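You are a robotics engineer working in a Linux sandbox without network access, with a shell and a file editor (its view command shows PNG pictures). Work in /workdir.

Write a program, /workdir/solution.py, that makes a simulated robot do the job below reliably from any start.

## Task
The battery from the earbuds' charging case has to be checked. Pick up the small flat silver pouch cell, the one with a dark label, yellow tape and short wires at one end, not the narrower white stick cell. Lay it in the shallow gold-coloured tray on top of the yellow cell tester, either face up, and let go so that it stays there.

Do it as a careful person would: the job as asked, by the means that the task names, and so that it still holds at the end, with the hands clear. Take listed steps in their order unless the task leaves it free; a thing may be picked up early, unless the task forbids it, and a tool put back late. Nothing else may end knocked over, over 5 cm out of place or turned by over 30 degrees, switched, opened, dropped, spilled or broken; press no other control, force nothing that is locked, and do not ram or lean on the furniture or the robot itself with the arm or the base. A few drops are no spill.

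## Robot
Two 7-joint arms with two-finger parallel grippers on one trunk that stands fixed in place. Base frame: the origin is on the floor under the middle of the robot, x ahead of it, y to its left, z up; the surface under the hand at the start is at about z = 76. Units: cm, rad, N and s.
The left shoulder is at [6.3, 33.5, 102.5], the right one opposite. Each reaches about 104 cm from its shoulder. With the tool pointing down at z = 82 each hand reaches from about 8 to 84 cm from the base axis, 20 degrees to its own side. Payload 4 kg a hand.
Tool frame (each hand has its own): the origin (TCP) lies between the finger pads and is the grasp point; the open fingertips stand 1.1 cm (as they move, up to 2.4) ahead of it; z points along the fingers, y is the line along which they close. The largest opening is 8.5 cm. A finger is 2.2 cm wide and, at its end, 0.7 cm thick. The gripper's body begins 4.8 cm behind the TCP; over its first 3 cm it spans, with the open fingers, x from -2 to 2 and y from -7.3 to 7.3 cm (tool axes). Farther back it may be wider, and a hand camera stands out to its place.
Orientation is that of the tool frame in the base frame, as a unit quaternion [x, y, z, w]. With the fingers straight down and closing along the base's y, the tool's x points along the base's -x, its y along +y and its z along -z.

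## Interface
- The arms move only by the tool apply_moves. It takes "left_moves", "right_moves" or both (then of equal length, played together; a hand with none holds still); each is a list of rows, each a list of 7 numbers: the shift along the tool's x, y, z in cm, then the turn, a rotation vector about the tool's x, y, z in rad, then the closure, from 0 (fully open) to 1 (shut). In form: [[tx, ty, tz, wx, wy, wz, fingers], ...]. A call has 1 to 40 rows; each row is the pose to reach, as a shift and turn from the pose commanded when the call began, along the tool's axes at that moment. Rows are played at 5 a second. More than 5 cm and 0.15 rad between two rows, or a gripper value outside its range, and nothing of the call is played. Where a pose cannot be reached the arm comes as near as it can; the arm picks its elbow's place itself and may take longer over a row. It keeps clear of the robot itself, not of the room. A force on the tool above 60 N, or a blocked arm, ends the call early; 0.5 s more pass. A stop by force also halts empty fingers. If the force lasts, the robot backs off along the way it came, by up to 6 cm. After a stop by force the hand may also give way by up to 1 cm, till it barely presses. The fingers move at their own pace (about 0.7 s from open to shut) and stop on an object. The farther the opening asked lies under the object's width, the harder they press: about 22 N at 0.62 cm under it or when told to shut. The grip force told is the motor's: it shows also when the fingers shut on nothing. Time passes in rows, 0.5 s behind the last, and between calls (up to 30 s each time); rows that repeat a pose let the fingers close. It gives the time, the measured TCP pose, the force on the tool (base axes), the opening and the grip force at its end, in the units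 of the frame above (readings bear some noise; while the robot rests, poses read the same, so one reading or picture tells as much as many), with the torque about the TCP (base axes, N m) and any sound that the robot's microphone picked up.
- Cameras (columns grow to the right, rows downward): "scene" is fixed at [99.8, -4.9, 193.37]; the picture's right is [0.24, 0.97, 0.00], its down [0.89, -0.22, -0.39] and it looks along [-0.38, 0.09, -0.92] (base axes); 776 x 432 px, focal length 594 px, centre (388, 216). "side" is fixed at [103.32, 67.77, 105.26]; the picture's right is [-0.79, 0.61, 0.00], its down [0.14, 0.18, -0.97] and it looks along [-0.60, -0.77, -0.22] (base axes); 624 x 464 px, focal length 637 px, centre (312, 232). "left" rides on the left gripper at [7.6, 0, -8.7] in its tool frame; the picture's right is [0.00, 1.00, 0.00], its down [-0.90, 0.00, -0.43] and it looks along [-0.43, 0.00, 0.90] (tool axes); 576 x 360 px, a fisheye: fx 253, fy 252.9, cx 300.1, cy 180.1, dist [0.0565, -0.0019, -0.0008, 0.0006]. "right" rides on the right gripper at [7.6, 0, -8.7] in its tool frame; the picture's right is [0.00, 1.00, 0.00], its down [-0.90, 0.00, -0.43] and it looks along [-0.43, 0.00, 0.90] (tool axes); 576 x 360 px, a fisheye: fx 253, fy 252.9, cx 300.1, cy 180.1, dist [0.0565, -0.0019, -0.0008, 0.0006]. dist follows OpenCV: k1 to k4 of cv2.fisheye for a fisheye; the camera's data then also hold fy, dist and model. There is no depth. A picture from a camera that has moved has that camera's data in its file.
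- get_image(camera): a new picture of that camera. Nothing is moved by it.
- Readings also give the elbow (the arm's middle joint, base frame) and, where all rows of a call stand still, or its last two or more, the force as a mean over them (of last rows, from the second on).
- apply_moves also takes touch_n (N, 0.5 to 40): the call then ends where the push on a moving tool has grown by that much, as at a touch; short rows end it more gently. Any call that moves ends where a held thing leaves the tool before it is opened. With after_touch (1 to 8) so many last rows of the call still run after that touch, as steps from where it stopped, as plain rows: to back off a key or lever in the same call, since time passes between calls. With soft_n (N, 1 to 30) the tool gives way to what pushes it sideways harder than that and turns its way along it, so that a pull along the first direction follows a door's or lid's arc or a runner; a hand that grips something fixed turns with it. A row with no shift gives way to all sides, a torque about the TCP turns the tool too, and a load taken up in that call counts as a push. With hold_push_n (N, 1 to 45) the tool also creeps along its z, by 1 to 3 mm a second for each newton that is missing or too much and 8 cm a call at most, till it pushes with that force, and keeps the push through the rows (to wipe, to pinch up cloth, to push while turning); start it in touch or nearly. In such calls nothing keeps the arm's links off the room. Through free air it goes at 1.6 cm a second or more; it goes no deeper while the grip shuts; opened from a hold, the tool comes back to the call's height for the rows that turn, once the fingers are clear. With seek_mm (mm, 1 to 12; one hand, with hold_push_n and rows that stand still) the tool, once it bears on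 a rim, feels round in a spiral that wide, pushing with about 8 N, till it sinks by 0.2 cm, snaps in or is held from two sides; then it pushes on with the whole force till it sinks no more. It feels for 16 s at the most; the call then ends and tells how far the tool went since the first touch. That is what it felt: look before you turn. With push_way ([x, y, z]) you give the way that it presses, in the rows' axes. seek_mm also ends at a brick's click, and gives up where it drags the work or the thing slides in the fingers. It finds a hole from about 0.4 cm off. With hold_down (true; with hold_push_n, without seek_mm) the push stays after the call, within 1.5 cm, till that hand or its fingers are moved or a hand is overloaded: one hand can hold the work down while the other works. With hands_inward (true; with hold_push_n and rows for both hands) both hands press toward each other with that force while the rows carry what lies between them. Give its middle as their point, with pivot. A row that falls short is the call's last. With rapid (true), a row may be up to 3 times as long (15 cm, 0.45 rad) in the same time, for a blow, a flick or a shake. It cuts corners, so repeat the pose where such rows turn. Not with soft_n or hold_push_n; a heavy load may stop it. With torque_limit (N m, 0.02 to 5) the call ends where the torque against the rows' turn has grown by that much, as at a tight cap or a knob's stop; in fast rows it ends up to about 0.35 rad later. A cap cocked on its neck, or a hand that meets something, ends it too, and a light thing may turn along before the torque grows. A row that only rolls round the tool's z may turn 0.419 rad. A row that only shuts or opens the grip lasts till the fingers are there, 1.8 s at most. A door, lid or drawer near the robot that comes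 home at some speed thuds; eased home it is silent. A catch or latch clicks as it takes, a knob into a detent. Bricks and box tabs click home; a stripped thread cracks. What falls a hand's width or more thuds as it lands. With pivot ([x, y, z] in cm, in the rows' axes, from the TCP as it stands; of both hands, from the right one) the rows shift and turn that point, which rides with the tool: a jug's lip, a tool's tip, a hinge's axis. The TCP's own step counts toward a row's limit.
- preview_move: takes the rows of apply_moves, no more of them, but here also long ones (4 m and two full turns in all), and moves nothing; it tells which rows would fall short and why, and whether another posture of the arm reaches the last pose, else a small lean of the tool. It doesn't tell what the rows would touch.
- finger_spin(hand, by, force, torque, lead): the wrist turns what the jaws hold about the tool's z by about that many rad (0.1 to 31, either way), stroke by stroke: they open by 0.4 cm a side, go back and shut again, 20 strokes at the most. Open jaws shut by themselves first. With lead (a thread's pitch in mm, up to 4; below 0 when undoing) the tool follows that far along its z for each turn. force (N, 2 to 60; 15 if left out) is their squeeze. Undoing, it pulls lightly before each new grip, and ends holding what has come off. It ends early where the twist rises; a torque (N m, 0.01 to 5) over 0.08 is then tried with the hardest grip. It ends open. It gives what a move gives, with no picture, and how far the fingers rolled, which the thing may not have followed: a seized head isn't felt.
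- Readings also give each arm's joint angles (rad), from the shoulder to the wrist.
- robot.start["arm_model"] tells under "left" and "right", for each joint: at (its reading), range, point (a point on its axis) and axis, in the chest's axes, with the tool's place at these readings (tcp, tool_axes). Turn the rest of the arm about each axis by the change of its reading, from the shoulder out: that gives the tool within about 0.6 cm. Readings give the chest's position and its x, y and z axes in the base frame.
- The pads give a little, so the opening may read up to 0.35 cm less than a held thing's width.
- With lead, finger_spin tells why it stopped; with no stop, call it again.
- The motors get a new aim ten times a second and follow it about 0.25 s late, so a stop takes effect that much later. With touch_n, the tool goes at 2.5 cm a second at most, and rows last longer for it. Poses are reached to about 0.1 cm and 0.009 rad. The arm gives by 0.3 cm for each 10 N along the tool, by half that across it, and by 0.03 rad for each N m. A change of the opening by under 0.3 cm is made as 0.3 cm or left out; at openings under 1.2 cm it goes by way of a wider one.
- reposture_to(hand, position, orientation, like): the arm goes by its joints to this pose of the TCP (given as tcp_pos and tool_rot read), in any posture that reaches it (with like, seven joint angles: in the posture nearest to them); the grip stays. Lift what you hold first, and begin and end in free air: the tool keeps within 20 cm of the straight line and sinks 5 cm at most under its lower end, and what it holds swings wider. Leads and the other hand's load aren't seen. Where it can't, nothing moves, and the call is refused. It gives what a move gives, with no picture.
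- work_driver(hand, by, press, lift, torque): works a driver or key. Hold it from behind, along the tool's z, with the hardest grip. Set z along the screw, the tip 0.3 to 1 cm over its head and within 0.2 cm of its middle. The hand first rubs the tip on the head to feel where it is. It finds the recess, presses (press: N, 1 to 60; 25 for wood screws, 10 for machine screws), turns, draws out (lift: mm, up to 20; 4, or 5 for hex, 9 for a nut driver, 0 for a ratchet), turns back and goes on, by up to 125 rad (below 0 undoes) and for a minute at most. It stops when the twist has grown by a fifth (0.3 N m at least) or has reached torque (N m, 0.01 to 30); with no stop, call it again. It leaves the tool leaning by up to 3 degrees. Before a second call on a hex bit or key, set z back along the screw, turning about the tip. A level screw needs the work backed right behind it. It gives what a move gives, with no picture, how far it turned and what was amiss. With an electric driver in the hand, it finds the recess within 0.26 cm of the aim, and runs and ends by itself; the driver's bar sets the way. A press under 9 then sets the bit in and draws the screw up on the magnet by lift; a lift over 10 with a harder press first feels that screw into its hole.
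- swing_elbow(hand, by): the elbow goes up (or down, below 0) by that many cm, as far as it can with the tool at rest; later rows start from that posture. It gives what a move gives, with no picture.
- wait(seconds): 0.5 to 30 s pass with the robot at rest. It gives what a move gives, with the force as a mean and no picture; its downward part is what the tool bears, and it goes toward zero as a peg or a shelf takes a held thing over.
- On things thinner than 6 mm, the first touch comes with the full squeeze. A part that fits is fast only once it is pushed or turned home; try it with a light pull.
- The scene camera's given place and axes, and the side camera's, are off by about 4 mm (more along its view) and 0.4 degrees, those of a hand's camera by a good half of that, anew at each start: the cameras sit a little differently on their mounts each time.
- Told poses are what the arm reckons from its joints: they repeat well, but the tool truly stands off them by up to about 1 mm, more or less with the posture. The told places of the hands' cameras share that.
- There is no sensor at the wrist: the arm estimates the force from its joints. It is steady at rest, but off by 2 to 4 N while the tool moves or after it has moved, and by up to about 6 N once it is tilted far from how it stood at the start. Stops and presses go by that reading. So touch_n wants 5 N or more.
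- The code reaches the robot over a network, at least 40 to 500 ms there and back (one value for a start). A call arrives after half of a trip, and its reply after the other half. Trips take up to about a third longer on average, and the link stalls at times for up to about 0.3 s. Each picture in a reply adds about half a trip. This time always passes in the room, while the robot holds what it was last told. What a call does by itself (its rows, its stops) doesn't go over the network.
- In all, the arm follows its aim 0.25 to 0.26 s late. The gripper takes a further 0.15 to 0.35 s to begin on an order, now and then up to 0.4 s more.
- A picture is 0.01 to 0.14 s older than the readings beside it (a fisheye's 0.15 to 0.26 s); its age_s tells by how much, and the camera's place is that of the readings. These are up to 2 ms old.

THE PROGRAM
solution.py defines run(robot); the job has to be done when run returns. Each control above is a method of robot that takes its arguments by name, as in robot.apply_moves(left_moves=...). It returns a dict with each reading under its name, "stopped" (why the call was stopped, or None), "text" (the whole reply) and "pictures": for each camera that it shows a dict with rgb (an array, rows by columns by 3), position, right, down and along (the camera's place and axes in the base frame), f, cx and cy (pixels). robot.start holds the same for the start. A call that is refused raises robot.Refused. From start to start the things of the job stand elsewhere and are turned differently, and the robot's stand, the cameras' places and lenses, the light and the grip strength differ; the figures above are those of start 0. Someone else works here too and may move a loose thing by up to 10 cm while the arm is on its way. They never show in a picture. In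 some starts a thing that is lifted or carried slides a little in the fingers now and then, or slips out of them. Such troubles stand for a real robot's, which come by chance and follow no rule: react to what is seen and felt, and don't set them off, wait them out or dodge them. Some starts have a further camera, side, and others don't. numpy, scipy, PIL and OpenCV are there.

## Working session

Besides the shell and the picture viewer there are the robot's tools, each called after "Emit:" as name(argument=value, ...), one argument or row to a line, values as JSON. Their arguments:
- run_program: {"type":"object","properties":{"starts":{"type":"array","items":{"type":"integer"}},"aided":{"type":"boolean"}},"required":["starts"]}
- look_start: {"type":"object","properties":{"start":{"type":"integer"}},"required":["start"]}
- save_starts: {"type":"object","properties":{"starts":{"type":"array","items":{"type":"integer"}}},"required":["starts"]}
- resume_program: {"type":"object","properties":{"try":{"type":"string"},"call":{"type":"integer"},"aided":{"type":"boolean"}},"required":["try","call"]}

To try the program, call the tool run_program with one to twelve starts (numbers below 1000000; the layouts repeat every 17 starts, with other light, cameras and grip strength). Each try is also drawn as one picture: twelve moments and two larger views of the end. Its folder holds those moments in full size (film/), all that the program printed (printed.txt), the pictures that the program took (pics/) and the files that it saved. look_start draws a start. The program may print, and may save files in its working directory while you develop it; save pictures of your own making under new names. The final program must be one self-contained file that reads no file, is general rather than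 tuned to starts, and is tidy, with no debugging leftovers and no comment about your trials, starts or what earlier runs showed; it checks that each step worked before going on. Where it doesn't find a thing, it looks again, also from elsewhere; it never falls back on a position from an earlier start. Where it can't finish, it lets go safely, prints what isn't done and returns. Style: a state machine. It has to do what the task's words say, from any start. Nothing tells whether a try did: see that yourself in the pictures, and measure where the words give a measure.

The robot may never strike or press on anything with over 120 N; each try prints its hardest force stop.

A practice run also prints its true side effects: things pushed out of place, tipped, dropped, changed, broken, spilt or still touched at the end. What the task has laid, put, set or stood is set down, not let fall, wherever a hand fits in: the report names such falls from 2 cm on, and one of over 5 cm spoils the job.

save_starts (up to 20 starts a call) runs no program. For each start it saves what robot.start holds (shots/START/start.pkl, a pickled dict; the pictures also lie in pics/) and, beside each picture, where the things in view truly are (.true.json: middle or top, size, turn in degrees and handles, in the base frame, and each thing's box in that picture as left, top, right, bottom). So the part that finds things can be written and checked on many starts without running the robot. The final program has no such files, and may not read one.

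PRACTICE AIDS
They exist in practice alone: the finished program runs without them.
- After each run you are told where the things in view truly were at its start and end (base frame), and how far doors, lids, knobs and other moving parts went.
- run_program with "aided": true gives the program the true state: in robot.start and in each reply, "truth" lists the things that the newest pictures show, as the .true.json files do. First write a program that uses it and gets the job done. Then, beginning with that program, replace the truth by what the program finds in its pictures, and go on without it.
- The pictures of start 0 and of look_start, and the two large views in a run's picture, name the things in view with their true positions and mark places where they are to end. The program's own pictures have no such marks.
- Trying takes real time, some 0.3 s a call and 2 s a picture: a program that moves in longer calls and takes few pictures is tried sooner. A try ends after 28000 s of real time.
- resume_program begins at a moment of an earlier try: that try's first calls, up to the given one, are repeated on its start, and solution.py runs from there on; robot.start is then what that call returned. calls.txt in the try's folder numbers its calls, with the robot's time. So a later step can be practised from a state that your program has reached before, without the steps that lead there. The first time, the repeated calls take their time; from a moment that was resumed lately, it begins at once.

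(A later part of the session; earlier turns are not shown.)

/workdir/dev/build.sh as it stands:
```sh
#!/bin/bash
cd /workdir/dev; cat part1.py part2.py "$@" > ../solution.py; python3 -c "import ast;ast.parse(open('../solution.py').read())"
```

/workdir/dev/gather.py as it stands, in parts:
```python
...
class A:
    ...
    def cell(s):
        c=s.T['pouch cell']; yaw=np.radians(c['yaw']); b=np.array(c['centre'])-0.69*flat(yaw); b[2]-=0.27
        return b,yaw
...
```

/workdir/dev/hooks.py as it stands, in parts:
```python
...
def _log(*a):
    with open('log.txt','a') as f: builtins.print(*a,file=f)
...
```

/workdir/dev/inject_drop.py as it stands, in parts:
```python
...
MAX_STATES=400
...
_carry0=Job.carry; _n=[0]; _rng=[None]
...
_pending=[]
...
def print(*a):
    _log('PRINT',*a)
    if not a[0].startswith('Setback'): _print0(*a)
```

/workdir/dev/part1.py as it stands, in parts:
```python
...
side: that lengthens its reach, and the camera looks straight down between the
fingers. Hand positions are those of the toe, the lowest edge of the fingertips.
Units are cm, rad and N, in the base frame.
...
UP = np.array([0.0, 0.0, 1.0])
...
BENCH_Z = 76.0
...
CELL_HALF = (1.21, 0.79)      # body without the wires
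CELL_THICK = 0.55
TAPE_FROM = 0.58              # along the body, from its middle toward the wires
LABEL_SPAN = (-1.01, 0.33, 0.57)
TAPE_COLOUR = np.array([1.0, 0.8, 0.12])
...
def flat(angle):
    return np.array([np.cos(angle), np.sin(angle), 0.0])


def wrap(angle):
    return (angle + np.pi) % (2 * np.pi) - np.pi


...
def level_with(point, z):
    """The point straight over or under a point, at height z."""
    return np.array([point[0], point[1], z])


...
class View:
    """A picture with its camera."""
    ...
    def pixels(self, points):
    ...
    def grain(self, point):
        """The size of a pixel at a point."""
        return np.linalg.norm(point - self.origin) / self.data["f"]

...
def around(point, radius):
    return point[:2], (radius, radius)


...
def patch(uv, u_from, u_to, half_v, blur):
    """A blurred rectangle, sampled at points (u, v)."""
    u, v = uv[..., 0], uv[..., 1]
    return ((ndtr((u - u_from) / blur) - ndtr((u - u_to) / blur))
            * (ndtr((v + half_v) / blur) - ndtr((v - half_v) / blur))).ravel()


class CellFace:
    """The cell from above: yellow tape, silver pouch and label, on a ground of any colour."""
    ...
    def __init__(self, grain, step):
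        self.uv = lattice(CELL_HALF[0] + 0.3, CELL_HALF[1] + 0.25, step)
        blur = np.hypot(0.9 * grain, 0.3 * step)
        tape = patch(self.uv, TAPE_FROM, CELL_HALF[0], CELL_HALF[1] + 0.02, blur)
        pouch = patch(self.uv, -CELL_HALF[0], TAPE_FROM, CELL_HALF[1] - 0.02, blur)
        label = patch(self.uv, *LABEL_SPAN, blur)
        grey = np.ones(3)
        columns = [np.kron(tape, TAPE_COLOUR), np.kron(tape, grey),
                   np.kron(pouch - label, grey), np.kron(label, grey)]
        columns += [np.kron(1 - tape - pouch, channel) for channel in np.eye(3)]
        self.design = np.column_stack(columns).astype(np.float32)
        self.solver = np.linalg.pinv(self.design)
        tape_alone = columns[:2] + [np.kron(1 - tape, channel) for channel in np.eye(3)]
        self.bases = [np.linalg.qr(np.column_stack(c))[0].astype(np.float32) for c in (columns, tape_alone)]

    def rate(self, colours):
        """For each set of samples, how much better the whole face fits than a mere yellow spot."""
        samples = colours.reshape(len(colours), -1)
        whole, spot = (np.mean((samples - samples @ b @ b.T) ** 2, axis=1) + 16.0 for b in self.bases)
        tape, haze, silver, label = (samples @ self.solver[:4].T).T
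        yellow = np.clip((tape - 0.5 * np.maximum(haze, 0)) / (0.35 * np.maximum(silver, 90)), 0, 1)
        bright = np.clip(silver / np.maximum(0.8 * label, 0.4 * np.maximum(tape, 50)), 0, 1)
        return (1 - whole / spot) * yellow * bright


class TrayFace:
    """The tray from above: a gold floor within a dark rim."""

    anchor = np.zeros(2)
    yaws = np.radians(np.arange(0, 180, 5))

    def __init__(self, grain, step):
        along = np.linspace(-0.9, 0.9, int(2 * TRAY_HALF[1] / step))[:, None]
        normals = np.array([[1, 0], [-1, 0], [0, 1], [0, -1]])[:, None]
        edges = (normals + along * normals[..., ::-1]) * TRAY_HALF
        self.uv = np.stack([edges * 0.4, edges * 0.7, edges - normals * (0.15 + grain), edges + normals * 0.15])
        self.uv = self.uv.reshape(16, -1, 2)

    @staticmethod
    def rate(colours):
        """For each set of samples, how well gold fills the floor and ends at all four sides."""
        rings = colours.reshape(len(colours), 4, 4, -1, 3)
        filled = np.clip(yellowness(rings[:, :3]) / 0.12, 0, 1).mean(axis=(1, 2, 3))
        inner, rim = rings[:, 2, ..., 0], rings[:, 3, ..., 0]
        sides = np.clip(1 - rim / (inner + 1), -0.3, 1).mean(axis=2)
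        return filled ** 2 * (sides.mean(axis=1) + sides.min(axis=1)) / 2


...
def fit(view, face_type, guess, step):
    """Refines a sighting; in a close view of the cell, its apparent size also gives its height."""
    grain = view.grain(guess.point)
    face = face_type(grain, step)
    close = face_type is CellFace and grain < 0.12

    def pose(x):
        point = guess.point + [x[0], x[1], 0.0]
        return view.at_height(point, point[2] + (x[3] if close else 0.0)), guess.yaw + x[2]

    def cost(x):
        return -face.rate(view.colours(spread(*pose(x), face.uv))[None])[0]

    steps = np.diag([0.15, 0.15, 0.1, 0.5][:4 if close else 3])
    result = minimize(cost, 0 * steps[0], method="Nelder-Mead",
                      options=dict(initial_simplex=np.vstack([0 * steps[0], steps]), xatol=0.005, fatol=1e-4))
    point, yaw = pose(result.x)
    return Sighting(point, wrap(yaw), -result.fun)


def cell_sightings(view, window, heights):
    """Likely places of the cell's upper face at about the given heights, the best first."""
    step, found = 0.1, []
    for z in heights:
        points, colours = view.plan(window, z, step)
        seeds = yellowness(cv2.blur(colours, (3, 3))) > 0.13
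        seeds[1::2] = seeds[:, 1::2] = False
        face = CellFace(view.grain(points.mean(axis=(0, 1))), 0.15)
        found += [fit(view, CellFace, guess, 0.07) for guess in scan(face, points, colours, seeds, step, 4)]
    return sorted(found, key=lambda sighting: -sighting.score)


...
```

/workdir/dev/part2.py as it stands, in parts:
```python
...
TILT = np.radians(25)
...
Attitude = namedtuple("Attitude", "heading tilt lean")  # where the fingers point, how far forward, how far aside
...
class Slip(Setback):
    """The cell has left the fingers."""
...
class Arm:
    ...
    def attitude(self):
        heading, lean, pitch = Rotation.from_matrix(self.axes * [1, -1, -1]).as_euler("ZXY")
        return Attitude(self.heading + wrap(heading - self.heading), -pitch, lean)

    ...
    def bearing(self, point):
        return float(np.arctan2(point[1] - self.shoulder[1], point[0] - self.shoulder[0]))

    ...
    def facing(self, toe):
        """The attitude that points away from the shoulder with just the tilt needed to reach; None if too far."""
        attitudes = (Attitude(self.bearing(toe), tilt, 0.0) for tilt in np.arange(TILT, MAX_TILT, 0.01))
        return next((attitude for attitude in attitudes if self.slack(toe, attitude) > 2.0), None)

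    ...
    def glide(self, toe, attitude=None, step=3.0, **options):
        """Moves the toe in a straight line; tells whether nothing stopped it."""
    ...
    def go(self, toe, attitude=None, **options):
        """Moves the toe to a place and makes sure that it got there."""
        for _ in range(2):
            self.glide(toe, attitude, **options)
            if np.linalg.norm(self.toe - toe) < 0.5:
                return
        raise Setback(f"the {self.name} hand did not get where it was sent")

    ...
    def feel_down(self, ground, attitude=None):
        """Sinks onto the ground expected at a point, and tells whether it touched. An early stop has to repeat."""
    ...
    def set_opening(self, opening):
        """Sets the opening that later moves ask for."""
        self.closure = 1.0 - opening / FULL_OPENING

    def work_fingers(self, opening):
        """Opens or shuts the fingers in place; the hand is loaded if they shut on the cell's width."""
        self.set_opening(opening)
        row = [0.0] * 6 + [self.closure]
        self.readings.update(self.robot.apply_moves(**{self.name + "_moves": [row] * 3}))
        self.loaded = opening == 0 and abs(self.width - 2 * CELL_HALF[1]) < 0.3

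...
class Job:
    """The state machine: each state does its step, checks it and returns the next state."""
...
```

Emit:
run_program(
  starts=[5,7,8],
  aided=true,
)

```text
start 5: the program ran to its end; ended at 127 s after 76 calls; force stops 0; side effects: none; picture: runs/009_start5/film.png
truly, at the start (base frame, cm): pouch cell middle [70.7, 15.5, 76.4], turned 39.0 degrees; cell tester tray top [76.5, -18.0, 80.7], turned -90.0 degrees; silicone ear tip middle [68.0, -26.0, 76.3], turned -98.0 degrees; cell test button middle [73.0, -20.9, 78.4], slid to -0.0 (shut 0.0, open 0.2); charging circuit board middle [69.5, -35.5, 76.2], turned -104.0 degrees; cell tester middle [76.5, -18.0, 78.6], turned -90.0 degrees; cleaning brush middle [66.0, -1.9, 76.7], turned -88.0 degrees; precision screwdriver middle [69.6, -3.1, 76.4], turned 76.0 degrees; charging circuit board middle [76.0, -36.5, 76.2], turned -82.0 degrees; metal spudger middle [72.2, -3.5, 76.2], turned -102.0 degrees; alcohol dispenser middle [84.5, -30.0, 79.9], turned -90.0 degrees; braided usb plug middle [67.1, 53.3, 76.3], turned -6.0 degrees; rubber band middle [69.7, 52.3, 76.1]; braided usb cable middle [69.2, 53.5, 74.0]; rubber band middle [71.3, 53.1, 76.1]; cleaning cloth middle [81.9, -4.6, 77.2], its own corners [[78.3, 2.0, 76.3], [77.8, 1.4, 76.9], [76.1, 0.9, 77.2], [78.3, 2.0, 78.0]], 28% lying open
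truly, at the end (base frame, cm): pouch cell middle [74.9, -14.5, 81.4], turned 97.0 degrees; cell tester tray top [76.5, -18.2, 80.7], turned -89.0 degrees; cell tester middle [76.5, -18.2, 78.6], turned -89.0 degrees; cell test button middle [73.1, -21.1, 78.4], slid to -0.0 (shut 0.0, open 0.2); precision screwdriver middle [69.6, -3.1, 76.4], turned 76.0 degrees; metal spudger middle [72.2, -3.5, 76.2], turned -102.0 degrees; cleaning brush middle [66.0, -1.9, 76.7], turned -88.0 degrees; cleaning cloth middle [81.9, -4.6, 77.2], its own corners [[78.3, 2.0, 76.3], [77.8, 1.4, 76.9], [76.1, 0.9, 77.2], [78.3, 2.0, 78.0]], 28% lying open; white charging case lid middle [92.4, -13.4, 86.3], turned to -0.0 degrees (shut 0.0, open 105.0); silicone ear tip middle [68.0, -26.0, 76.3], turned -98.0 degrees; white earbud middle [78.2, 3.6, 76.7], turned 162.0 degrees; silicone ear tip middle [77.6, 5.1, 76.5], turned 162.0 degrees; earbud charging case middle [94.7, -12.8, 86.3], turned 104.0 degrees; alcohol dispenser middle [84.5, -30.0, 79.9], turned -90.0 degrees; precision screwdriver middle [80.7, 7.5, 76.4], turned -171.0 degrees; pliers handle middle [76.5, 10.6, 76.5], turned to -0.0 degrees (shut 0.0, open 25.0)
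truly, parts that move: cell test button slides from 0 (shut) to 2 (open) mm: -0 at the start, -0 to -0 on the way, -0 at the end; blue charging case lid turns from 0 (shut) to 105 (open) degrees: -0 at the start, -0 to -0 on the way, -0 at the end; tweezer leaf turns from 0 (shut) to 3 (open) degrees: 3 at the start, 3 to 3 on the way, 3 at the end; pliers handle turns from 0 (shut) to 25 (open) degrees: -0 at the start, -0 to -0 on the way, -0 at the end; white charging case lid turns from 0 (shut) to 105 (open) degrees: -0 at the start, -0 to -0 on the way, -0 at the end
Not done: the pouch cell was not seen lying in the tray, because the cell lies where neither hand can take it.

start 7: the program ran to its end; ended at 44 s after 29 calls; force stops 0; side effects: none; picture: runs/009_start7/film.png
truly, at the start (base frame, cm): pouch cell middle [68.3, 17.5, 76.4], turned -19.0 degrees; cell tester tray top [71.5, -13.0, 80.7], turned -90.0 degrees; blue charging case lid middle [61.4, 29.3, 77.4], turned to -0.0 degrees (shut 0.0, open 105.0); silicone ear tip middle [63.0, -21.0, 76.3], turned -98.0 degrees; earbud charging case middle [63.8, 29.4, 77.4], turned 93.0 degrees; cell test button middle [68.0, -15.9, 78.4], slid to -0.0 (shut 0.0, open 0.2); tweezer leaf middle [67.8, 27.7, 76.5], turned to 3.0 degrees (shut 0.0, open 3.0); tweezers middle [67.0, 27.5, 76.2], turned -152.0 degrees; cell tester middle [71.5, -13.0, 78.6], turned -90.0 degrees; charging circuit board middle [64.5, -30.5, 76.2], turned -104.0 degrees; steel prying pick middle [69.5, 23.2, 76.3], turned 1.0 degrees; torn rubber mat middle [69.8, 24.7, 76.1], turned -90.0 degrees; cleaning brush middle [61.0, 3.1, 76.7], turned -88.0 degrees; precision screwdriver middle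 [64.6, 1.9, 76.4], turned 76.0 degrees; rubber band middle [63.9, 47.0, 76.4]; earbud circuit board middle [74.1, 29.6, 77.3], turned 75.0 degrees
truly, at the end (base frame, cm): pouch cell middle [71.8, -12.3, 81.0], turned 9.0 degrees; cell tester tray top [71.5, -13.0, 80.7], turned -90.0 degrees; cleaning brush middle [61.0, 3.1, 76.7], turned -88.0 degrees; precision screwdriver middle [64.6, 1.9, 76.4], turned 76.0 degrees; metal spudger middle [67.2, 1.4, 76.2], turned -102.0 degrees; cell tester middle [71.5, -13.0, 78.6], turned -90.0 degrees; white earbud middle [73.2, 8.6, 76.7], turned 162.0 degrees; silicone ear tip middle [72.6, 10.1, 76.5], turned 162.0 degrees; cleaning cloth middle [76.9, 0.4, 77.2], its own corners [[73.3, 6.9, 76.3], [72.8, 6.4, 76.9], [71.1, 5.9, 77.2], [73.3, 7.0, 78.0]], 28% lying open; silicone ear tip middle [63.0, -21.0, 76.3], turned -98.0 degrees; pliers handle middle [71.5, 15.6, 76.5], turned to -0.0 degrees (shut 0.0, open 25.0); nipper pliers middle [75.7, 15.8, 76.8], turned -101.0 degrees; precision screwdriver middle [75.7, 12.5, 76.4], turned -171.0 degrees; charging circuit board middle [64.5, -30.5, 76.2], turned -104.0 degrees; steel prying pick middle [69.5, 23.2, 76.3], turned 1.0 degrees; white charging case lid middle [87.4, -8.4, 86.3], turned to -0.0 degrees (shut 0.0, open 105.0)
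truly, parts that move: blue charging case lid turns from 0 (shut) to 105 (open) degrees: -0 at the start, -0 to -0 on the way, -0 at the end; cell test button slides from 0 (shut) to 2 (open) mm: -0 at the start, -0 to -0 on the way, -0 at the end; tweezer leaf turns from 0 (shut) to 3 (open) degrees: 3 at the start, 3 to 3 on the way, 3 at the end; pliers handle turns from 0 (shut) to 25 (open) degrees: -0 at the start, -0 to -0 on the way, -0 at the end; white charging case lid turns from 0 (shut) to 105 (open) degrees: -0 at the start, -0 to -0 on the way, -0 at the end
Done: the pouch cell lies in the tester's tray.

start 8: the program ran to its end; ended at 44 s after 26 calls; force stops 0; side effects: none; picture: runs/009_start8/film.png
truly, at the start (base frame, cm): pouch cell middle [77.4, 18.3, 76.4], turned -97.0 degrees; cell tester tray top [81.5, -13.0, 80.7], turned -90.0 degrees; blue charging case lid middle [71.4, 29.3, 77.4], turned to -0.0 degrees (shut 0.0, open 105.0); silicone ear tip middle [73.0, -21.0, 76.3], turned -98.0 degrees; earbud charging case middle [73.8, 29.4, 77.4], turned 93.0 degrees; charging circuit board middle [74.5, -30.5, 76.2], turned -104.0 degrees; tweezer leaf middle [77.8, 27.7, 76.5], turned to 3.0 degrees (shut 0.0, open 3.0); tweezers middle [77.0, 27.5, 76.2], turned -152.0 degrees; steel prying pick middle [79.5, 23.2, 76.3], turned 1.0 degrees; cell tester middle [81.5, -13.0, 78.6], turned -90.0 degrees; cleaning brush middle [71.0, 3.1, 76.7], turned -88.0 degrees; torn rubber mat middle [79.8, 24.7, 76.1], turned -90.0 degrees; charging circuit board middle [81.0, -31.5, 76.2], turned -82.0 degrees; precision screwdriver middle [74.6, 1.9, 76.4], turned 76.0 degrees; pliers handle middle [81.5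, 15.6, 76.5], turned to -0.0 degrees (shut 0.0, open 25.0); rubber band middle [73.9, 47.1, 76.4]
truly, at the end (base frame, cm): pouch cell middle [79.7, -13.4, 81.2], turned -70.0 degrees; cell tester tray top [81.5, -13.0, 80.7], turned -90.0 degrees; cell tester middle [81.5, -13.0, 78.6], turned -90.0 degrees; precision screwdriver middle [74.6, 1.9, 76.4], turned 76.0 degrees; silicone ear tip middle [73.0, -21.0, 76.3], turned -98.0 degrees; metal spudger middle [77.2, 1.5, 76.2], turned -102.0 degrees; cleaning brush middle [71.0, 3.1, 76.7], turned -88.0 degrees; cleaning cloth middle [86.9, 0.4, 77.2], its own corners [[83.3, 7.0, 76.3], [82.8, 6.4, 76.9], [81.1, 5.9, 77.2], [83.3, 7.0, 78.0]], 28% lying open; white charging case lid middle [97.4, -8.4, 86.3], turned to -0.0 degrees (shut 0.0, open 105.0); alcohol dispenser middle [89.5, -25.0, 79.9], turned -90.0 degrees; white earbud middle [83.2, 8.6, 76.7], turned 162.0 degrees; earbud charging case middle [99.7, -7.8, 86.3], turned 104.0 degrees; charging circuit board middle [74.5, -30.5, 76.2], turned -104.0 degrees; silicone ear tip middle [82.6, 10.1, 76.5], turned 162.0 degrees; charging circuit board middle [81.0, -31.5, 76.2], turned -82.0 degrees; precision screwdriver middle [85.7, 12.5, 76.4], turned -171.0 degrees
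truly, parts that move: blue charging case lid turns from 0 (shut) to 105 (open) degrees: -0 at the start, -0 to -0 on the way, -0 at the end; tweezer leaf turns from 0 (shut) to 3 (open) degrees: 3 at the start, 3 to 3 on the way, 3 at the end; pliers handle turns from 0 (shut) to 25 (open) degrees: -0 at the start, -0 to -0 on the way, -0 at the end; white charging case lid turns from 0 (shut) to 105 (open) degrees: -0 at the start, -0 to -0 on the way, -0 at the end
Not done: the pouch cell was not seen lying in the tray, because the cell lies where neither hand can take it.
```

```bash
cd /workdir/runs; for s in 5 7 8; do echo == $s; grep -E "^(TRUTH|PRINT|DROP)" 009_start$s/log.txt | grep -v injected | cut -c1-100 | uniq -c | head -40; done
```

```text
== 5
      1 DROP 1 [ 72.4 -12.7  80.7] [-9. 25. 13.]
      1 TRUTH [([72.0, -11.5, 76.3], 102.0, 180, [76.0, 76.5])]
      1 DROP 2 [ 69.1 -14.2  80.7] [-25.  25.  -5.]
      1 TRUTH [([68.6, -14.1, 76.3], 157.0, 180, [76.0, 76.5])]
      1 DROP 3 [ 75.  -16.9  80.7] [-36.  29.  12.]
      1 TRUTH [([74.5, -16.4, 81.0], 143.0, 178, [80.7, 81.4])]
      1 DROP 4 [ 75.6 -14.3  80.7] [-54.  27.  -8.]
      1 TRUTH [([74.9, -14.5, 81.4], 97.0, 167, [80.7, 82.1])]
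      1 PRINT Not done: the pouch cell was not seen lying in the tray, because the cell lies where neither h
== 7
      1 DROP 1 [ 70.8 -12.5  80.7] [ 7. 25. -1.]
      1 TRUTH [([71.8, -12.3, 81.0], 9.0, 0, [80.7, 81.2])]
      1 PRINT Done: the pouch cell lies in the tester's tray.
== 8
      1 DROP 1 [ 78.6 -12.9  80.7] [-50.  30.  -3.]
      1 TRUTH [([79.7, -13.4, 81.2], -70.0, 21, [80.7, 81.7])]
      1 PRINT Not done: the pouch cell was not seen lying in the tray, because the cell lies where neither h
```

```bash
cd /workdir/runs; for s in 5 8; do echo == $s; tail -12 009_start$s/log.txt | cut -c1-200; done; grep -n "stopped" 009_start5/log.txt | cut -c1-150; cd ..; python3 - <<'E'
from PIL import Image
import glob
im=Image.new('RGB',(1200,600))
for i,s in enumerate((5,8)):
    f=sorted(glob.glob(f'runs/009_start{s}/pics/*_left.png'))[-1]
    im.paste(Image.open(f).crop((200,30,400,230)).resize((600,600),Image.LANCZOS),(600*i,0))
im.save('/tmp/m.png')
E
```

```text
== 5
     mv left 4 [ 75.53 -14.28  83.43] err [0.   0.03 0.1 ] [-35.  27.  -0.] w 0.0  [-0.5, -0.5, -0.9]
DROP 4 [ 75.6 -14.3  80.7] [-54.  27.  -8.]
PRINT Setback: injected
find_dropped t 124.7 cell ([75.53, -14.28, 81.25], 140, 0.44) tray  
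     mv left 2 [ 75.52 -14.23  87.96] err [-0.01  0.05 -0.04] [-35.  27.  -0.] w 0.0  [0.2, -2.5, -0.6]
     mv left 2 [ 71.44 -11.54  90.24] err [ 0.03 -0.08 -0.01] [-34.  25.  -0.] w 0.0  [0.1, -1.3, 1.2]
TRUTH [([74.9, -14.5, 81.4], 97.0, 167, [80.7, 82.1])]
     see [([75.29, -15.32, 80.21], 95, 0.9), ([75.29, -15.32, 80.2], 95, 0.9)]
inspect t 127.0 cell ([75.29, -15.32, 80.21], 95, 0.9) tray  
plan t 127.0 cell ([75.29, -15.32, 80.21], 95, 0.9) tray  
PRINT Not done: the pouch cell was not seen lying in the tray, because the cell lies where neither hand can take it.
give_up t 127.0 cell ([75.29, -15.32, 80.21], 95, 0.9) tray  
== 8
     mv left 3 [ 78.71 -12.85  83.54] err [0.01 0.07 0.04] [-33.  30.  -0.] w 0.0  [-0.2, -1.8, -1.5]
DROP 1 [ 78.6 -12.9  80.7] [-50.  30.  -3.]
PRINT Setback: injected
find_dropped t 40.8 cell ([78.71, -12.85, 81.25], -97, 0.85) tray  
     mv left 2 [ 78.65 -12.96  87.96] err [-0.06 -0.11 -0.04] [-33.  30.   0.] w 0.0  [1.1, -1.8, -1.4]
     mv left 2 [ 74.5  -10.13  90.27] err [0.01 0.03 0.02] [-32.  25.  -0.] w 0.0  [0.1, 0.5, -2.2]
TRUTH [([79.7, -13.4, 81.2], -70.0, 21, [80.7, 81.7])]
     see [([79.51, -12.87, 80.71], -71, 0.75), ([79.5, -12.87, 80.71], -71, 0.74)]
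inspect t 43.3 cell ([79.51, -12.87, 80.71], -71, 0.75) tray  
plan t 43.3 cell ([79.51, -12.87, 80.71], -71, 0.75) tray  
PRINT Not done: the pouch cell was not seen lying in the tray, because the cell lies where neither hand can take it.
give_up t 43.3 cell ([79.51, -12.87, 80.71], -71, 0.75) tray  
20:     mv left 18 [70.12 14.9  76.17] err [0.04 0.   1.67] [38. 25. -0.] w 2.41 stopped in row 11 (left hand): the force on the tool changed by as mu
38:     mv left 12 [ 72.99 -11.81  79.55] err [0.71 0.04 2.45] [-78.  26.   3.] w 2.41 stopped in row 12 (left hand): the force on the tool changed by
42:     mv left 17 [ 72.17 -11.87  76.11] err [-0.11 -0.05  1.61] [-78.  25.   2.] w 2.41 stopped in row 12 (left hand): the force on the tool changed
63:     mv left 18 [ 69.21 -14.22  76.04] err [-0.04  0.09  1.54] [-23.  25.  -0.] w 2.41 stopped in row 12 (left hand): the force on the tool changed
84:     mv left 18 [ 75.02 -16.65  80.77] err [ 0.04 -0.1   2.05] [-39.  33.   0.] w 2.41 stopped in row 12 (left hand): the force on the tool changed
85:     mv left 14 [ 75.02 -16.69  80.76] err [ 0.03 -0.14  2.04] [-39.  34.   0.] w 2.41 stopped in row 6 (left hand): the force on the tool changed 
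```

View /tmp/m.png

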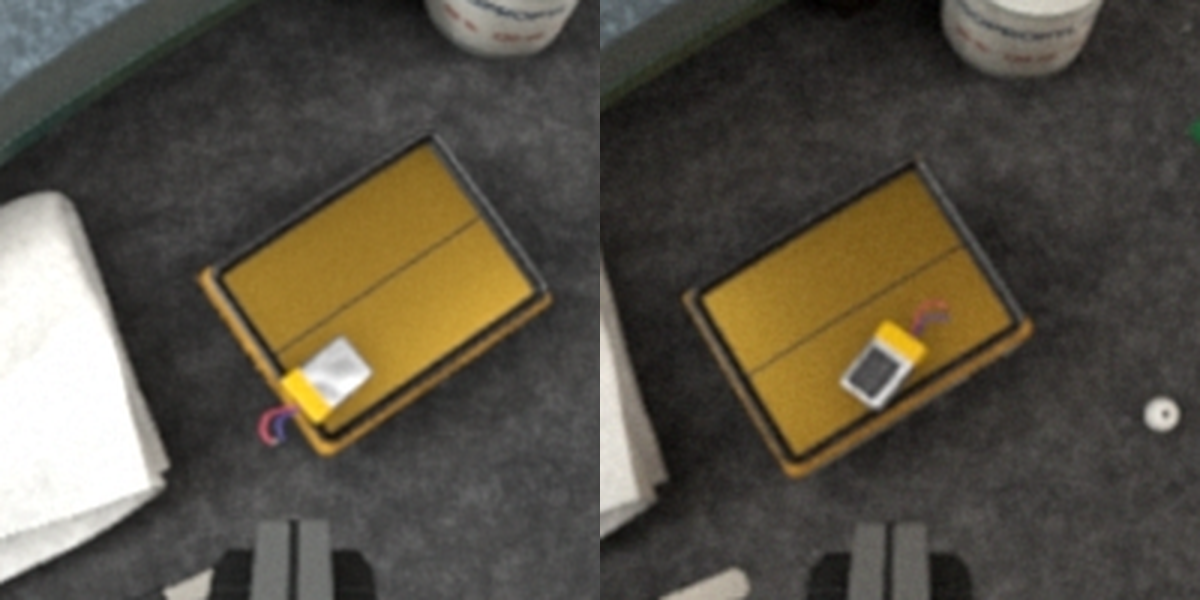

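```bash
cd /workdir/dev; cat > inject_edge.py <<'E'

# ======== practice-only: stands the cell on its long edge
def _carry(self):
    if _n[0]>=_DROPS: return _carry0(self)
    if _rng[0] is None: _rng[0]=np.random.default_rng(int(abs(self.robot.start['left_tcp_pos'][0])*1000)+_SEED)
    g=_rng[0]; _n[0]+=1; arm=self.arm
    spot=np.array([54.0,12.0,BENCH_Z]); b=arm.bearing(spot)
    wires = 1.0 if abs(wrap(self.cell.yaw - self.grasp.attitude.heading)) < np.pi / 2 else -1.0
    a=Attitude(b+np.pi/2,TILT,0.0)
    arm.go(spot+4*UP,a); arm.go(spot+1*UP); arm.feel_down(spot); t=arm.toe; arm.work_fingers(2.6); arm.go(arm.toe+4*UP)
    c=level_with(t,BENCH_Z)+(-self.grasp.offset[0]+0.6*wires)*flat(a.heading)
    a=Attitude(b,np.radians(-10),0.0); arm.set_opening(5.6)
    toe=c-0.8*flat(b)
    arm.go(toe+5*UP,a); arm.go(toe+1*UP); arm.feel_down(toe); arm.work_fingers(0.0)
    _log('LENGTHWISE',arm.width)
    arm.glide(arm.toe+7*UP)
    p=self.tray.point+[g.uniform(*_DX),g.uniform(*_DY),0]; p[2]=BENCH_Z
    a=Attitude(arm.bearing(p)+g.uniform(-.6,.6),np.radians(72),0.0)
    arm.glide(p+7*UP,a); arm.glide(p+1.5*UP); arm.feel_down(p); arm.work_fingers(5.6)
    arm.glide(arm.toe+5*UP,step=1.0); arm.set_opening(0.0)
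    arm.glide(arm.toe+1*UP,arm.facing(p+3*UP))
    _log('DROP',_n[0],p.round(1),np.degrees(a).round())
    _pending.append(1)
    raise Slip('injected')
Job.carry=_carry
E
cat > cfg.py <<'E'

_SEED=0; _DX=(-20,-14); _DY=(3,12); _LEAN=(0.0,0.3); _DROPS=1; MAX_STATES=14
E
./build.sh hooks.py inject_drop.py inject_edge.py cfg.py
```

```text
(no output)
```

Emit:
run_program(
  starts=[9,10],
  aided=true,
)

```text
start 9: the program ran to its end; ended at 79 s after 49 calls; force stops 0; side effects: none; picture: runs/010_start9/film.png
truly, at the start (base frame, cm): pouch cell middle [68.4, 15.9, 76.4], turned -106.0 degrees; cell tester tray top [76.5, -13.0, 80.7], turned -90.0 degrees; silicone ear tip middle [68.0, -21.0, 76.3], turned -98.0 degrees; cell test button middle [73.0, -15.9, 78.4], slid to -0.0 (shut 0.0, open 0.2); charging circuit board middle [69.5, -30.5, 76.2], turned -104.0 degrees; cell tester middle [76.5, -13.0, 78.6], turned -90.0 degrees; charging circuit board middle [76.0, -31.5, 76.2], turned -82.0 degrees; blue charging case lid middle [66.4, 29.3, 77.4], turned to -0.0 degrees (shut 0.0, open 105.0); alcohol dispenser middle [84.5, -25.0, 79.9], turned -90.0 degrees; earbud charging case middle [68.8, 29.4, 77.4], turned 93.0 degrees; precision screwdriver middle [69.6, 1.9, 76.4], turned 76.0 degrees; cleaning brush middle [66.0, 3.1, 76.7], turned -88.0 degrees; metal spudger middle [72.2, 1.4, 76.2], turned -102.0 degrees; tweezer leaf middle [72.8, 27.7, 76.5], turned to 3.0 degrees (shut 0.0, open 3.0); tweezers middle [72.0, 27.5, 76.2], turned -152.0 degrees; steel prying pick middle [74.5, 23.2, 76.3], turned 1.0 degrees
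truly, at the end (base frame, cm): pouch cell middle [59.7, -5.6, 76.8], turned -130.0 degrees; cell tester tray top [76.5, -13.0, 80.7], turned -90.0 degrees; cleaning brush middle [66.0, 3.1, 76.7], turned -88.0 degrees; precision screwdriver middle [69.6, 1.9, 76.4], turned 76.0 degrees; cell test button middle [73.0, -15.9, 78.4], slid to -0.0 (shut 0.0, open 0.2); cell tester middle [76.5, -13.0, 78.6], turned -90.0 degrees; metal spudger middle [72.2, 1.4, 76.2], turned -102.0 degrees; silicone ear tip middle [68.0, -21.0, 76.3], turned -98.0 degrees; cleaning cloth middle [81.9, 0.4, 77.2], its own corners [[78.3, 6.9, 76.3], [77.8, 6.4, 76.9], [76.1, 5.9, 77.2], [78.3, 7.0, 78.0]], 28% lying open; white earbud middle [78.2, 8.6, 76.7], turned 162.0 degrees; silicone ear tip middle [77.6, 10.1, 76.5], turned 162.0 degrees; charging circuit board middle [69.5, -30.5, 76.2], turned -104.0 degrees; white charging case lid middle [92.4, -8.4, 86.3], turned to -0.0 degrees (shut 0.0, open 105.0); pliers handle middle [76.5, 15.6, 76.5], turned to -0.0 degrees (shut 0.0, open 25.0); alcohol dispenser middle [84.5, -25.0, 79.9], turned -90.0 degrees; charging circuit board middle [76.0, -31.5, 76.2], turned -82.0 degrees
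truly, parts that move: cell test button slides from 0 (shut) to 2 (open) mm: -0 at the start, -0 to -0 on the way, -0 at the end; blue charging case lid turns from 0 (shut) to 105 (open) degrees: -0 at the start, -0 to -0 on the way, -0 at the end; tweezer leaf turns from 0 (shut) to 3 (open) degrees: 3 at the start, 3 to 3 on the way, 3 at the end; pliers handle turns from 0 (shut) to 25 (open) degrees: -0 at the start, -0 to -0 on the way, -0 at the end; white charging case lid turns from 0 (shut) to 105 (open) degrees: -0 at the start, -0 to -0 on the way, -0 at the end
Not done: the pouch cell was not seen lying in the tray, because too many steps had to be repeated.

start 10: the program ran to its end; ended at 80 s after 49 calls; force stops 0; side effects: none; picture: runs/010_start10/film.png
truly, at the start (base frame, cm): pouch cell middle [67.7, 19.9, 76.4], turned -92.0 degrees; cell tester tray top [76.5, -13.0, 80.7], turned -90.0 degrees; blue charging case lid middle [66.4, 29.3, 77.4], turned to -0.0 degrees (shut 0.0, open 105.0); earbud charging case middle [68.8, 29.4, 77.4], turned 93.0 degrees; tweezer leaf middle [72.8, 27.7, 76.5], turned to 3.0 degrees (shut 0.0, open 3.0); tweezers middle [72.0, 27.5, 76.2], turned -152.0 degrees; rubber band middle [68.2, 48.5, 76.3]; steel prying pick middle [74.5, 23.2, 76.3], turned 1.0 degrees; torn rubber mat middle [74.8, 24.7, 76.1], turned -90.0 degrees; silicone ear tip middle [68.0, -21.0, 76.3], turned -98.0 degrees; earbud circuit board middle [79.1, 29.6, 77.3], turned 75.0 degrees; opened earbud middle [78.6, 30.2, 76.7], turned 75.0 degrees; cell test button middle [73.0, -15.9, 78.4], slid to -0.0 (shut 0.0, open 0.2); earbud stem cover middle [86.7, 33.8, 85.1], turned 48.0 degrees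; charging circuit board middle [69.5, -30.5, 76.2], turned -104.0 degrees; pliers handle middle [76.5, 15.6, 76.5], turned to -0.0 degrees (shut 0.0, open 25.0)
truly, at the end (base frame, cm): pouch cell middle [57.7, -7.7, 76.8], turned 80.0 degrees; cell tester tray top [76.5, -13.0, 80.7], turned -90.0 degrees; cleaning brush middle [66.0, 3.1, 76.7], turned -88.0 degrees; precision screwdriver middle [69.6, 1.9, 76.4], turned 76.0 degrees; metal spudger middle [72.2, 1.4, 76.2], turned -102.0 degrees; white earbud middle [78.2, 8.6, 76.7], turned 162.0 degrees; silicone ear tip middle [77.6, 10.1, 76.5], turned 162.0 degrees; pliers handle middle [76.5, 15.6, 76.5], turned to -0.0 degrees (shut 0.0, open 25.0); blue charging case lid middle [66.4, 29.3, 77.4], turned to -0.0 degrees (shut 0.0, open 105.0); steel prying pick middle [74.5, 23.2, 76.3], turned 1.0 degrees; earbud charging case middle [68.8, 29.4, 77.4], turned 93.0 degrees; nipper pliers middle [80.7, 15.8, 76.8], turned -101.0 degrees; torn rubber mat middle [74.8, 24.7, 76.1], turned -90.0 degrees; tweezer leaf middle [72.8, 27.7, 76.5], turned to 3.0 degrees (shut 0.0, open 3.0); cleaning cloth middle [81.9, 0.4, 77.2], its own corners [[78.3, 6.9, 76.3], [77.8, 6.4, 76.9], [76.1, 5.9, 77.2], [78.3, 7.0, 78.0]], 28% lying open; precision screwdriver middle [80.7, 12.5, 76.4], turned -171.0 degrees
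truly, parts that move: blue charging case lid turns from 0 (shut) to 105 (open) degrees: -0 at the start, -0 to -0 on the way, -0 at the end; tweezer leaf turns from 0 (shut) to 3 (open) degrees: 3 at the start, 3 to 3 on the way, 3 at the end; cell test button slides from 0 (shut) to 2 (open) mm: -0 at the start, -0 to -0 on the way, -0 at the end; pliers handle turns from 0 (shut) to 25 (open) degrees: -0 at the start, -0 to -0 on the way, -0 at the end; white charging case lid turns from 0 (shut) to 105 (open) degrees: -0 at the start, -0 to -0 on the way, -0 at the end
Not done: the pouch cell was not seen lying in the tray, because too many steps had to be repeated.
```

```bash
cd /workdir/runs; for s in 9 10; do echo == $s; sed -n '/^LENGTH/,$p' 010_start$s/log.txt | grep -v "^     mv" | cut -c1-130 | head -24; done
```

```text
== 9
LENGTHWISE 2.27
DROP 1 [60.1 -5.  76. ] [-41.  72.   0.]
PRINT Setback: injected
find_dropped t 63.5 cell ([60.01, -4.98, 76.65], -106, 0.79) tray  
TRUTH [([59.7, -5.6, 76.8], -130.0, 90, [76.0, 77.6])]
     see [([70.55, -12.38, 82.65], -18, 0.41), ([70.57, -12.41, 82.61], -17, 0.4)]
inspect t 65.6 cell ([60.01, -4.98, 76.65], -106, 0.79) tray  
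stand_back t 68.0 cell ([60.01, -4.98, 76.65], -106, 0.79) tray  
     see [([78.47, -18.47, 76.65], 94, 0.35), ([72.26, -11.77, 76.65], -1, 0.25)]
     see [([72.31, -14.34, 81.25], -3, 0.25), ([72.36, -12.77, 81.25], -1, 0.25)]
     see [([80.37, 13.95, 76.65], -171, 0.42), ([60.49, -5.27, 76.65], -137, 0.29)]
     see []
     see [([75.3, -18.6, 76.65], 89, 0.49), ([73.54, -8.29, 76.65], -101, 0.43)]
     see [([77.22, -15.44, 81.25], 97, 0.31), ([75.0, -15.41, 81.25], 90, 0.3)]
survey t 68.0 cell ([75.3, -18.6, 76.65], 89, 0.49) tray ([76.28, -13.52, 80.7], 90, 0.59) 
     see [([80.06, -17.96, 69.19], 92, 0.35), ([72.33, -13.76, 81.21], 0, 0.29)]
inspect t 73.5 cell ([75.3, -18.6, 76.65], 89, 0.49) tray  
stand_back t 76.5 cell ([75.3, -18.6, 76.65], 89, 0.49) tray  
     see [([78.48, -18.46, 76.65], 94, 0.33), ([72.24, -11.73, 76.65], -2, 0.26)]
     see [([72.35, -12.74, 81.25], -2, 0.26), ([72.3, -14.34, 81.25], -4, 0.25)]
     see [([80.48, 14.37, 76.65], -88, 0.29), ([80.92, 11.34, 76.65], 116, 0.28)]
     see [([75.19, -17.38, 81.25], 97, 0.26), ([79.46, -13.64, 81.25], 173, 0.24)]
     see [([74.84, -18.83, 76.65], -3, 0.49), ([73.54, -8.29, 76.65], -101, 0.43)]
     see [([77.22, -15.44, 81.25], 96, 0.31), ([75.01, -15.41, 81.25], 90, 0.3)]
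== 10
LENGTHWISE 2.27
DROP 1 [57.6 -8.3 76. ] [-8. 72.  0.]
PRINT Setback: injected
find_dropped t 67.7 cell ([57.49, -8.3, 76.65], -91, 0.75) tray  
TRUTH [([57.7, -7.7, 76.8], 80.0, 90, [76.0, 77.6])]
     see [([57.88, -8.27, 78.71], 78, 0.2), ([57.83, -8.22, 79.41], 80, 0.2)]
inspect t 69.6 cell ([57.49, -8.3, 76.65], -91, 0.75) tray  
stand_back t 71.6 cell ([57.49, -8.3, 76.65], -91, 0.75) tray  
     see [([73.39, -49.3, 76.65], -92, 0.33), ([81.36, -13.86, 76.65], 169, 0.28)]
     see [([80.45, -12.44, 81.25], 174, 0.28), ([77.34, -18.07, 81.25], 98, 0.27)]
     see [([81.07, 13.65, 76.65], -170, 0.4), ([58.45, -8.67, 76.65], 85, 0.27)]
     see []
     see [([69.11, -18.23, 76.65], -76, 0.37), ([71.68, -18.17, 76.65], -86, 0.35)]
     see [([77.48, -8.82, 81.25], -84, 0.28), ([76.7, -16.53, 81.25], 87, 0.28)]
survey t 71.6 cell ([57.49, -8.3, 76.65], -91, 0.75) tray ([76.84, -13.44, 80.7], 89, 0.4) 
search t 75.9 cell ([57.49, -8.3, 76.65], -91, 0.75) tray  
     see [([73.39, -49.3, 76.65], -92, 0.33), ([77.86, -19.44, 76.65], 92, 0.26)]
     see [([80.45, -12.39, 81.25], 171, 0.28), ([75.49, -17.9, 81.25], 92, 0.26)]
     see [([76.99, -14.43, 76.65], 81, 0.27), ([58.12, -9.51, 76.65], 82, 0.25)]
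     see [([71.91, -10.28, 81.25], 4, 0.28), ([71.91, -10.26, 81.25], 3, 0.28)]
     see [([69.11, -18.23, 76.65], -77, 0.37), ([71.76, -18.16, 76.65], -84, 0.35)]
     see [([75.47, -8.88, 81.25], -71, 0.28), ([77.54, -8.83, 81.25], -84, 0.28)]
survey t 75.9 cell ([57.49, -8.3, 76.65], -91, 0.75) tray ([76.84, -13.43, 80.7], 89, 0.4) 
search t 80.1 cell ([57.49, -8.3, 76.65], -91, 0.75) tray  
```

```bash
cd /workdir; cat > /tmp/v.py <<'E'
import json,glob,numpy as np,cv2
from PIL import Image
exec(open('dev/part1.py').read())
def load(f):
    d=json.load(open(f.replace('.png','.json'))); d['rgb']=np.array(Image.open(f).convert('RGB')); 
    for k in('position','right','down','along'): d[k]=np.array(d[k])
    return View(d)
rows=[]
for s,c in((9,(59.7,-5.6,77)),(10,(57.7,-7.7,77))):
    fs=sorted(glob.glob(f'runs/010_start{s}/pics/*.png'))
    fs=[f for f in fs if int(f.split('/')[-1][:3])>30][:5]
    print(fs)
    row=[]
    for f in fs:
        v=load(f); x,y=v.pixels(np.array(c,float)); x,y=int(x),int(y)
        row.append(np.array(Image.open(f).convert('RGB').crop((x-30,y-30,x+30,y+30)).resize((300,300),Image.LANCZOS)))
    rows.append(np.hstack(row))
Image.fromarray(np.vstack(rows)).save('/tmp/m.png')
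E
python3 /tmp/v.py
```

```text
['runs/010_start9/pics/050_left.png', 'runs/010_start9/pics/052_scene.png', 'runs/010_start9/pics/053_left.png', 'runs/010_start9/pics/054_side.png', 'runs/010_start9/pics/057_left.png']
['runs/010_start10/pics/051_left.png', 'runs/010_start10/pics/053_scene.png', 'runs/010_start10/pics/054_left.png', 'runs/010_start10/pics/055_side.png', 'runs/010_start10/pics/057_scene.png']
```

View /tmp/m.png

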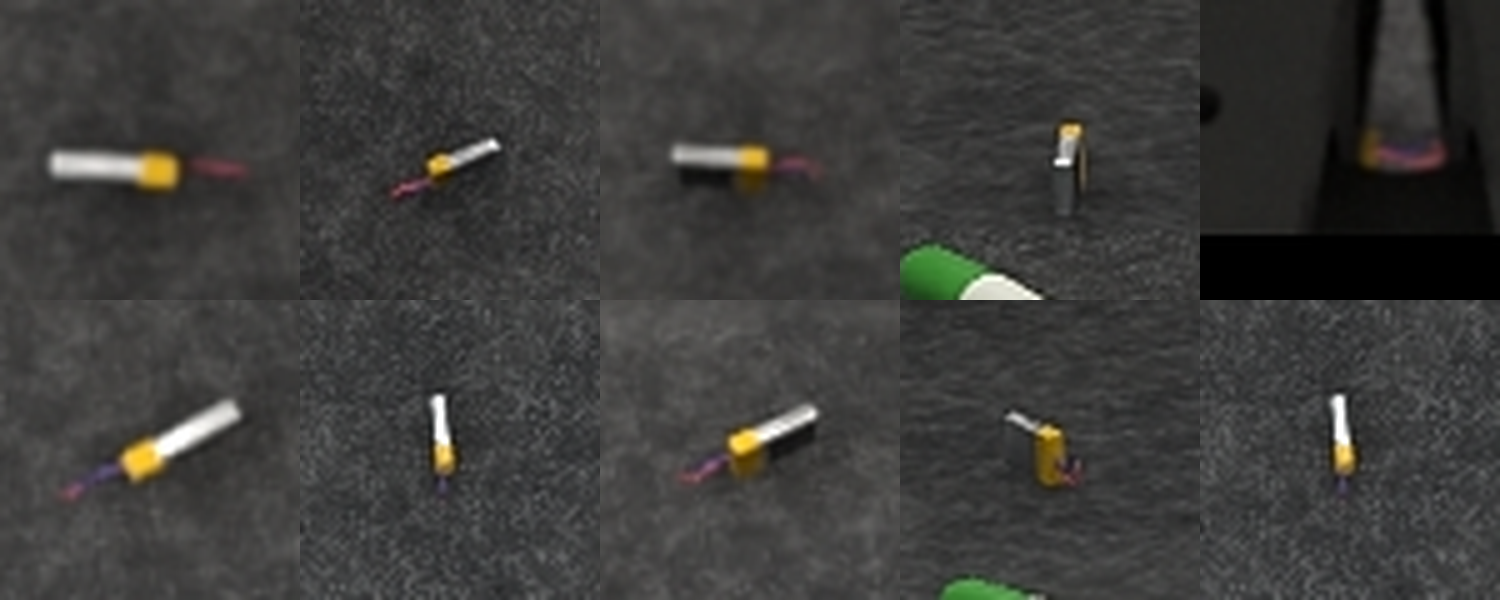

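```bash
cd /workdir/dev; python3 - <<'E'
s=open('part1.py').read()
def rep(a,b):
    global s
    assert s.count(a)==1,(s.count(a),a)
    s=s.replace(a,b)
rep('''        blur = np.hypot(0.9 * grain, 0.3 * step)
        tape = patch(self.uv, TAPE_FROM, CELL_HALF[0], CELL_HALF[1] + 0.02, blur)
        pouch = patch(self.uv, -CELL_HALF[0], TAPE_FROM, CELL_HALF[1] - 0.02, blur)
        label = patch(self.uv, *LABEL_SPAN, blur)
        grey = np.ones(3)
        columns = [np.kron(tape, TAPE_COLOUR), np.kron(tape, grey),
                   np.kron(pouch - label, grey), np.kron(label, grey)]
        columns += [np.kron(1 - tape - pouch, channel) for channel in np.eye(3)]
''','''        tape, silver, dark = self.parts(np.hypot(0.9 * grain, 0.3 * step))
        grey = np.ones(3)
        columns = [np.kron(tape, TAPE_COLOUR), np.kron(tape, grey), np.kron(silver, grey), np.kron(dark, grey)]
        columns += [np.kron(1 - tape - silver - dark, channel) for channel in np.eye(3)]
''')
rep('''        self.design = np.column_stack(columns).astype(np.float32)
        self.solver = np.linalg.pinv(self.design)
''','''        self.solver = np.linalg.pinv(np.column_stack(columns)).astype(np.float32)
''')
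rep('''    def rate(self, colours):
        """For each set of samples, how much better''','''    def parts(self, blur):
        """Where the tape, the silver and the dark part lie."""
        tape = patch(self.uv, TAPE_FROM, CELL_HALF[0], CELL_HALF[1] + 0.02, blur)
        pouch = patch(self.uv, -CELL_HALF[0], TAPE_FROM, CELL_HALF[1] - 0.02, blur)
        label = patch(self.uv, *LABEL_SPAN, blur)
        return tape, pouch - label, label

    def rate(self, colours):
        """For each set of samples, how much better''')
rep("tape, haze, silver, label = ","tape, haze, silver, dark = ")
rep("np.maximum(0.8 * label,","np.maximum(0.8 * dark,")
rep('''class TrayFace:''','''class CellEdge(CellFace):
    """The cell standing on its long edge: a silver bar with a yellow end, between shaded sides."""

    def parts(self, blur):
        tape = patch(self.uv, TAPE_FROM, CELL_HALF[0], CELL_THICK / 2 + 0.02, blur)
        bar = patch(self.uv, -CELL_HALF[0], TAPE_FROM, CELL_THICK / 2 - 0.05, blur)
        return tape, bar, patch(self.uv, -CELL_HALF[0], TAPE_FROM, CELL_THICK, blur) - bar


class TrayFace:''')
rep("close = face_type is CellFace and grain < 0.12","close = face_type is not TrayFace and grain < 0.12")
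rep("def cell_sightings(view, window, heights):","def cell_sightings(view, window, heights, face_type=CellFace):")
rep('''        face = CellFace(view.grain(points.mean(axis=(0, 1))), 0.15)
        found += [fit(view, CellFace, guess''','''        face = face_type(view.grain(points.mean(axis=(0, 1))), 0.15)
        found += [fit(view, face_type, guess''')
open('part1.py','w').write(s)
E
cat > /workdir/dev/ev3.py <<'E'
import json,glob,numpy as np,cv2,sys,re
from PIL import Image
exec(open('/workdir/dev/part1.py').read())
def load(f):
    d=json.load(open(f.replace('.png','.json'))); d['rgb']=np.array(Image.open(f).convert('RGB')); 
    for k in('position','right','down','along'): d[k]=np.array(d[k])
    return View(d)
F=lambda s:(s.point.round(1).tolist(),round(np.degrees(s.yaw)),round(float(s.score),2))
if __name__=='__main__':
  for s,c in((9,(59.7,-5.6,77)),(10,(57.7,-7.7,77))):
    fs=sorted(glob.glob(f'/workdir/runs/010_start{s}/pics/*.png'))
    for f in [f for f in fs if int(f.split('/')[-1][:3])>30][:4]:
        v=load(f); r=cell_sightings(v,around(np.array(c),14),[77.6],CellEdge)
        print(f[-22:],[F(x) for x in r[:2]])
  # flat cells and clutter, close views
  from multiprocessing import Pool
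  def job(d):
    f=sorted(glob.glob(d+'/pics/*_left.png')); out=[]
    for f in (f[2],f[-2]):
        v=load(f); c=v.origin.copy(); 
        r=cell_sightings(v,around(c,14),[77.6,82.3],CellEdge); q=cell_sightings(v,around(c,14),[76.65,81.25])
        out.append((F(r[0])[::2],round(float(q[0].score),2)))
    return d[-7:],out
  with Pool(8) as p:
    for x in p.map(job,sorted(glob.glob('/workdir/runs/007*'))): print(x)
E
OMP_NUM_THREADS=1 python3 ev3.py
```

```text
art9/pics/050_left.png [([60.0, -4.8, 77.2], -129, 0.96), ([77.9, -10.4, 69.3], 88, 0.23)]
rt9/pics/052_scene.png [([60.0, -5.7, 77.6], -130, 0.91), ([72.5, -10.2, 77.6], -14, 0.19)]
art9/pics/053_left.png [([60.0, -4.7, 77.6], -129, 0.86)]
art9/pics/054_side.png [([73.6, -7.5, 77.0], -108, 0.41), ([70.5, -16.4, 77.6], 59, 0.3)]
rt10/pics/051_left.png [([57.6, -8.3, 76.7], 80, 0.96)]
t10/pics/053_scene.png [([57.9, -8.6, 77.6], 79, 0.95)]
rt10/pics/054_left.png [([57.7, -8.4, 77.6], 78, 0.88)]
rt10/pics/055_side.png [([57.7, -8.8, 77.6], 81, 0.75), ([70.5, -16.3, 77.6], -57, 0.27)]
('start37', [(([81.1, 13.0, 62.2], 0.54), 0.88), (([76.4, -7.9, 73.4], 0.49), 0.8)])
('start38', [(([78.8, 13.5, 78.5], 0.54), 0.91), (([78.0, -11.4, 50.9], 0.62), 0.78)])
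('start39', [(([81.6, 2.5, 62.0], 0.6), 0.9), (([76.8, -18.0, 72.9], 0.46), 0.86)])
('start40', [(([79.7, 12.3, 77.3], 0.56), 0.87), (([76.5, -13.3, 74.6], 0.45), 0.8)])
('start41', [(([74.1, 12.2, 77.3], 0.53), 0.85), (([72.0, -13.6, 72.1], 0.45), 0.86)])
('start42', [(([84.4, 13.0, 78.3], 0.55), 0.92), (([82.4, -13.2, 72.8], 0.49), 0.86)])
('start43', [(([81.6, 9.0, 64.4], 0.6), 0.88), (([77.3, -13.8, 73.6], 0.49), 0.77)])
('start44', [(([78.9, 9.6, 70.6], 0.59), 0.89), (([76.4, -13.4, 73.2], 0.49), 0.84)])
('start45', [(([81.4, 14.3, 66.2], 0.6), 0.91), (([76.9, -7.6, 74.0], 0.43), 0.83)])
('start46', [(([74.5, 10.1, 68.8], 0.59), 0.87), (([68.2, -9.1, 83.8], 0.49), 0.72)])
('start47', [(([77.8, 12.8, 63.1], 0.61), 0.81), (([71.7, -8.2, 72.8], 0.48), 0.84)])
('start48', [(([79.4, 12.5, 78.1], 0.55), 0.85), (([73.1, -9.3, 85.0], 0.46), 0.81)])
```

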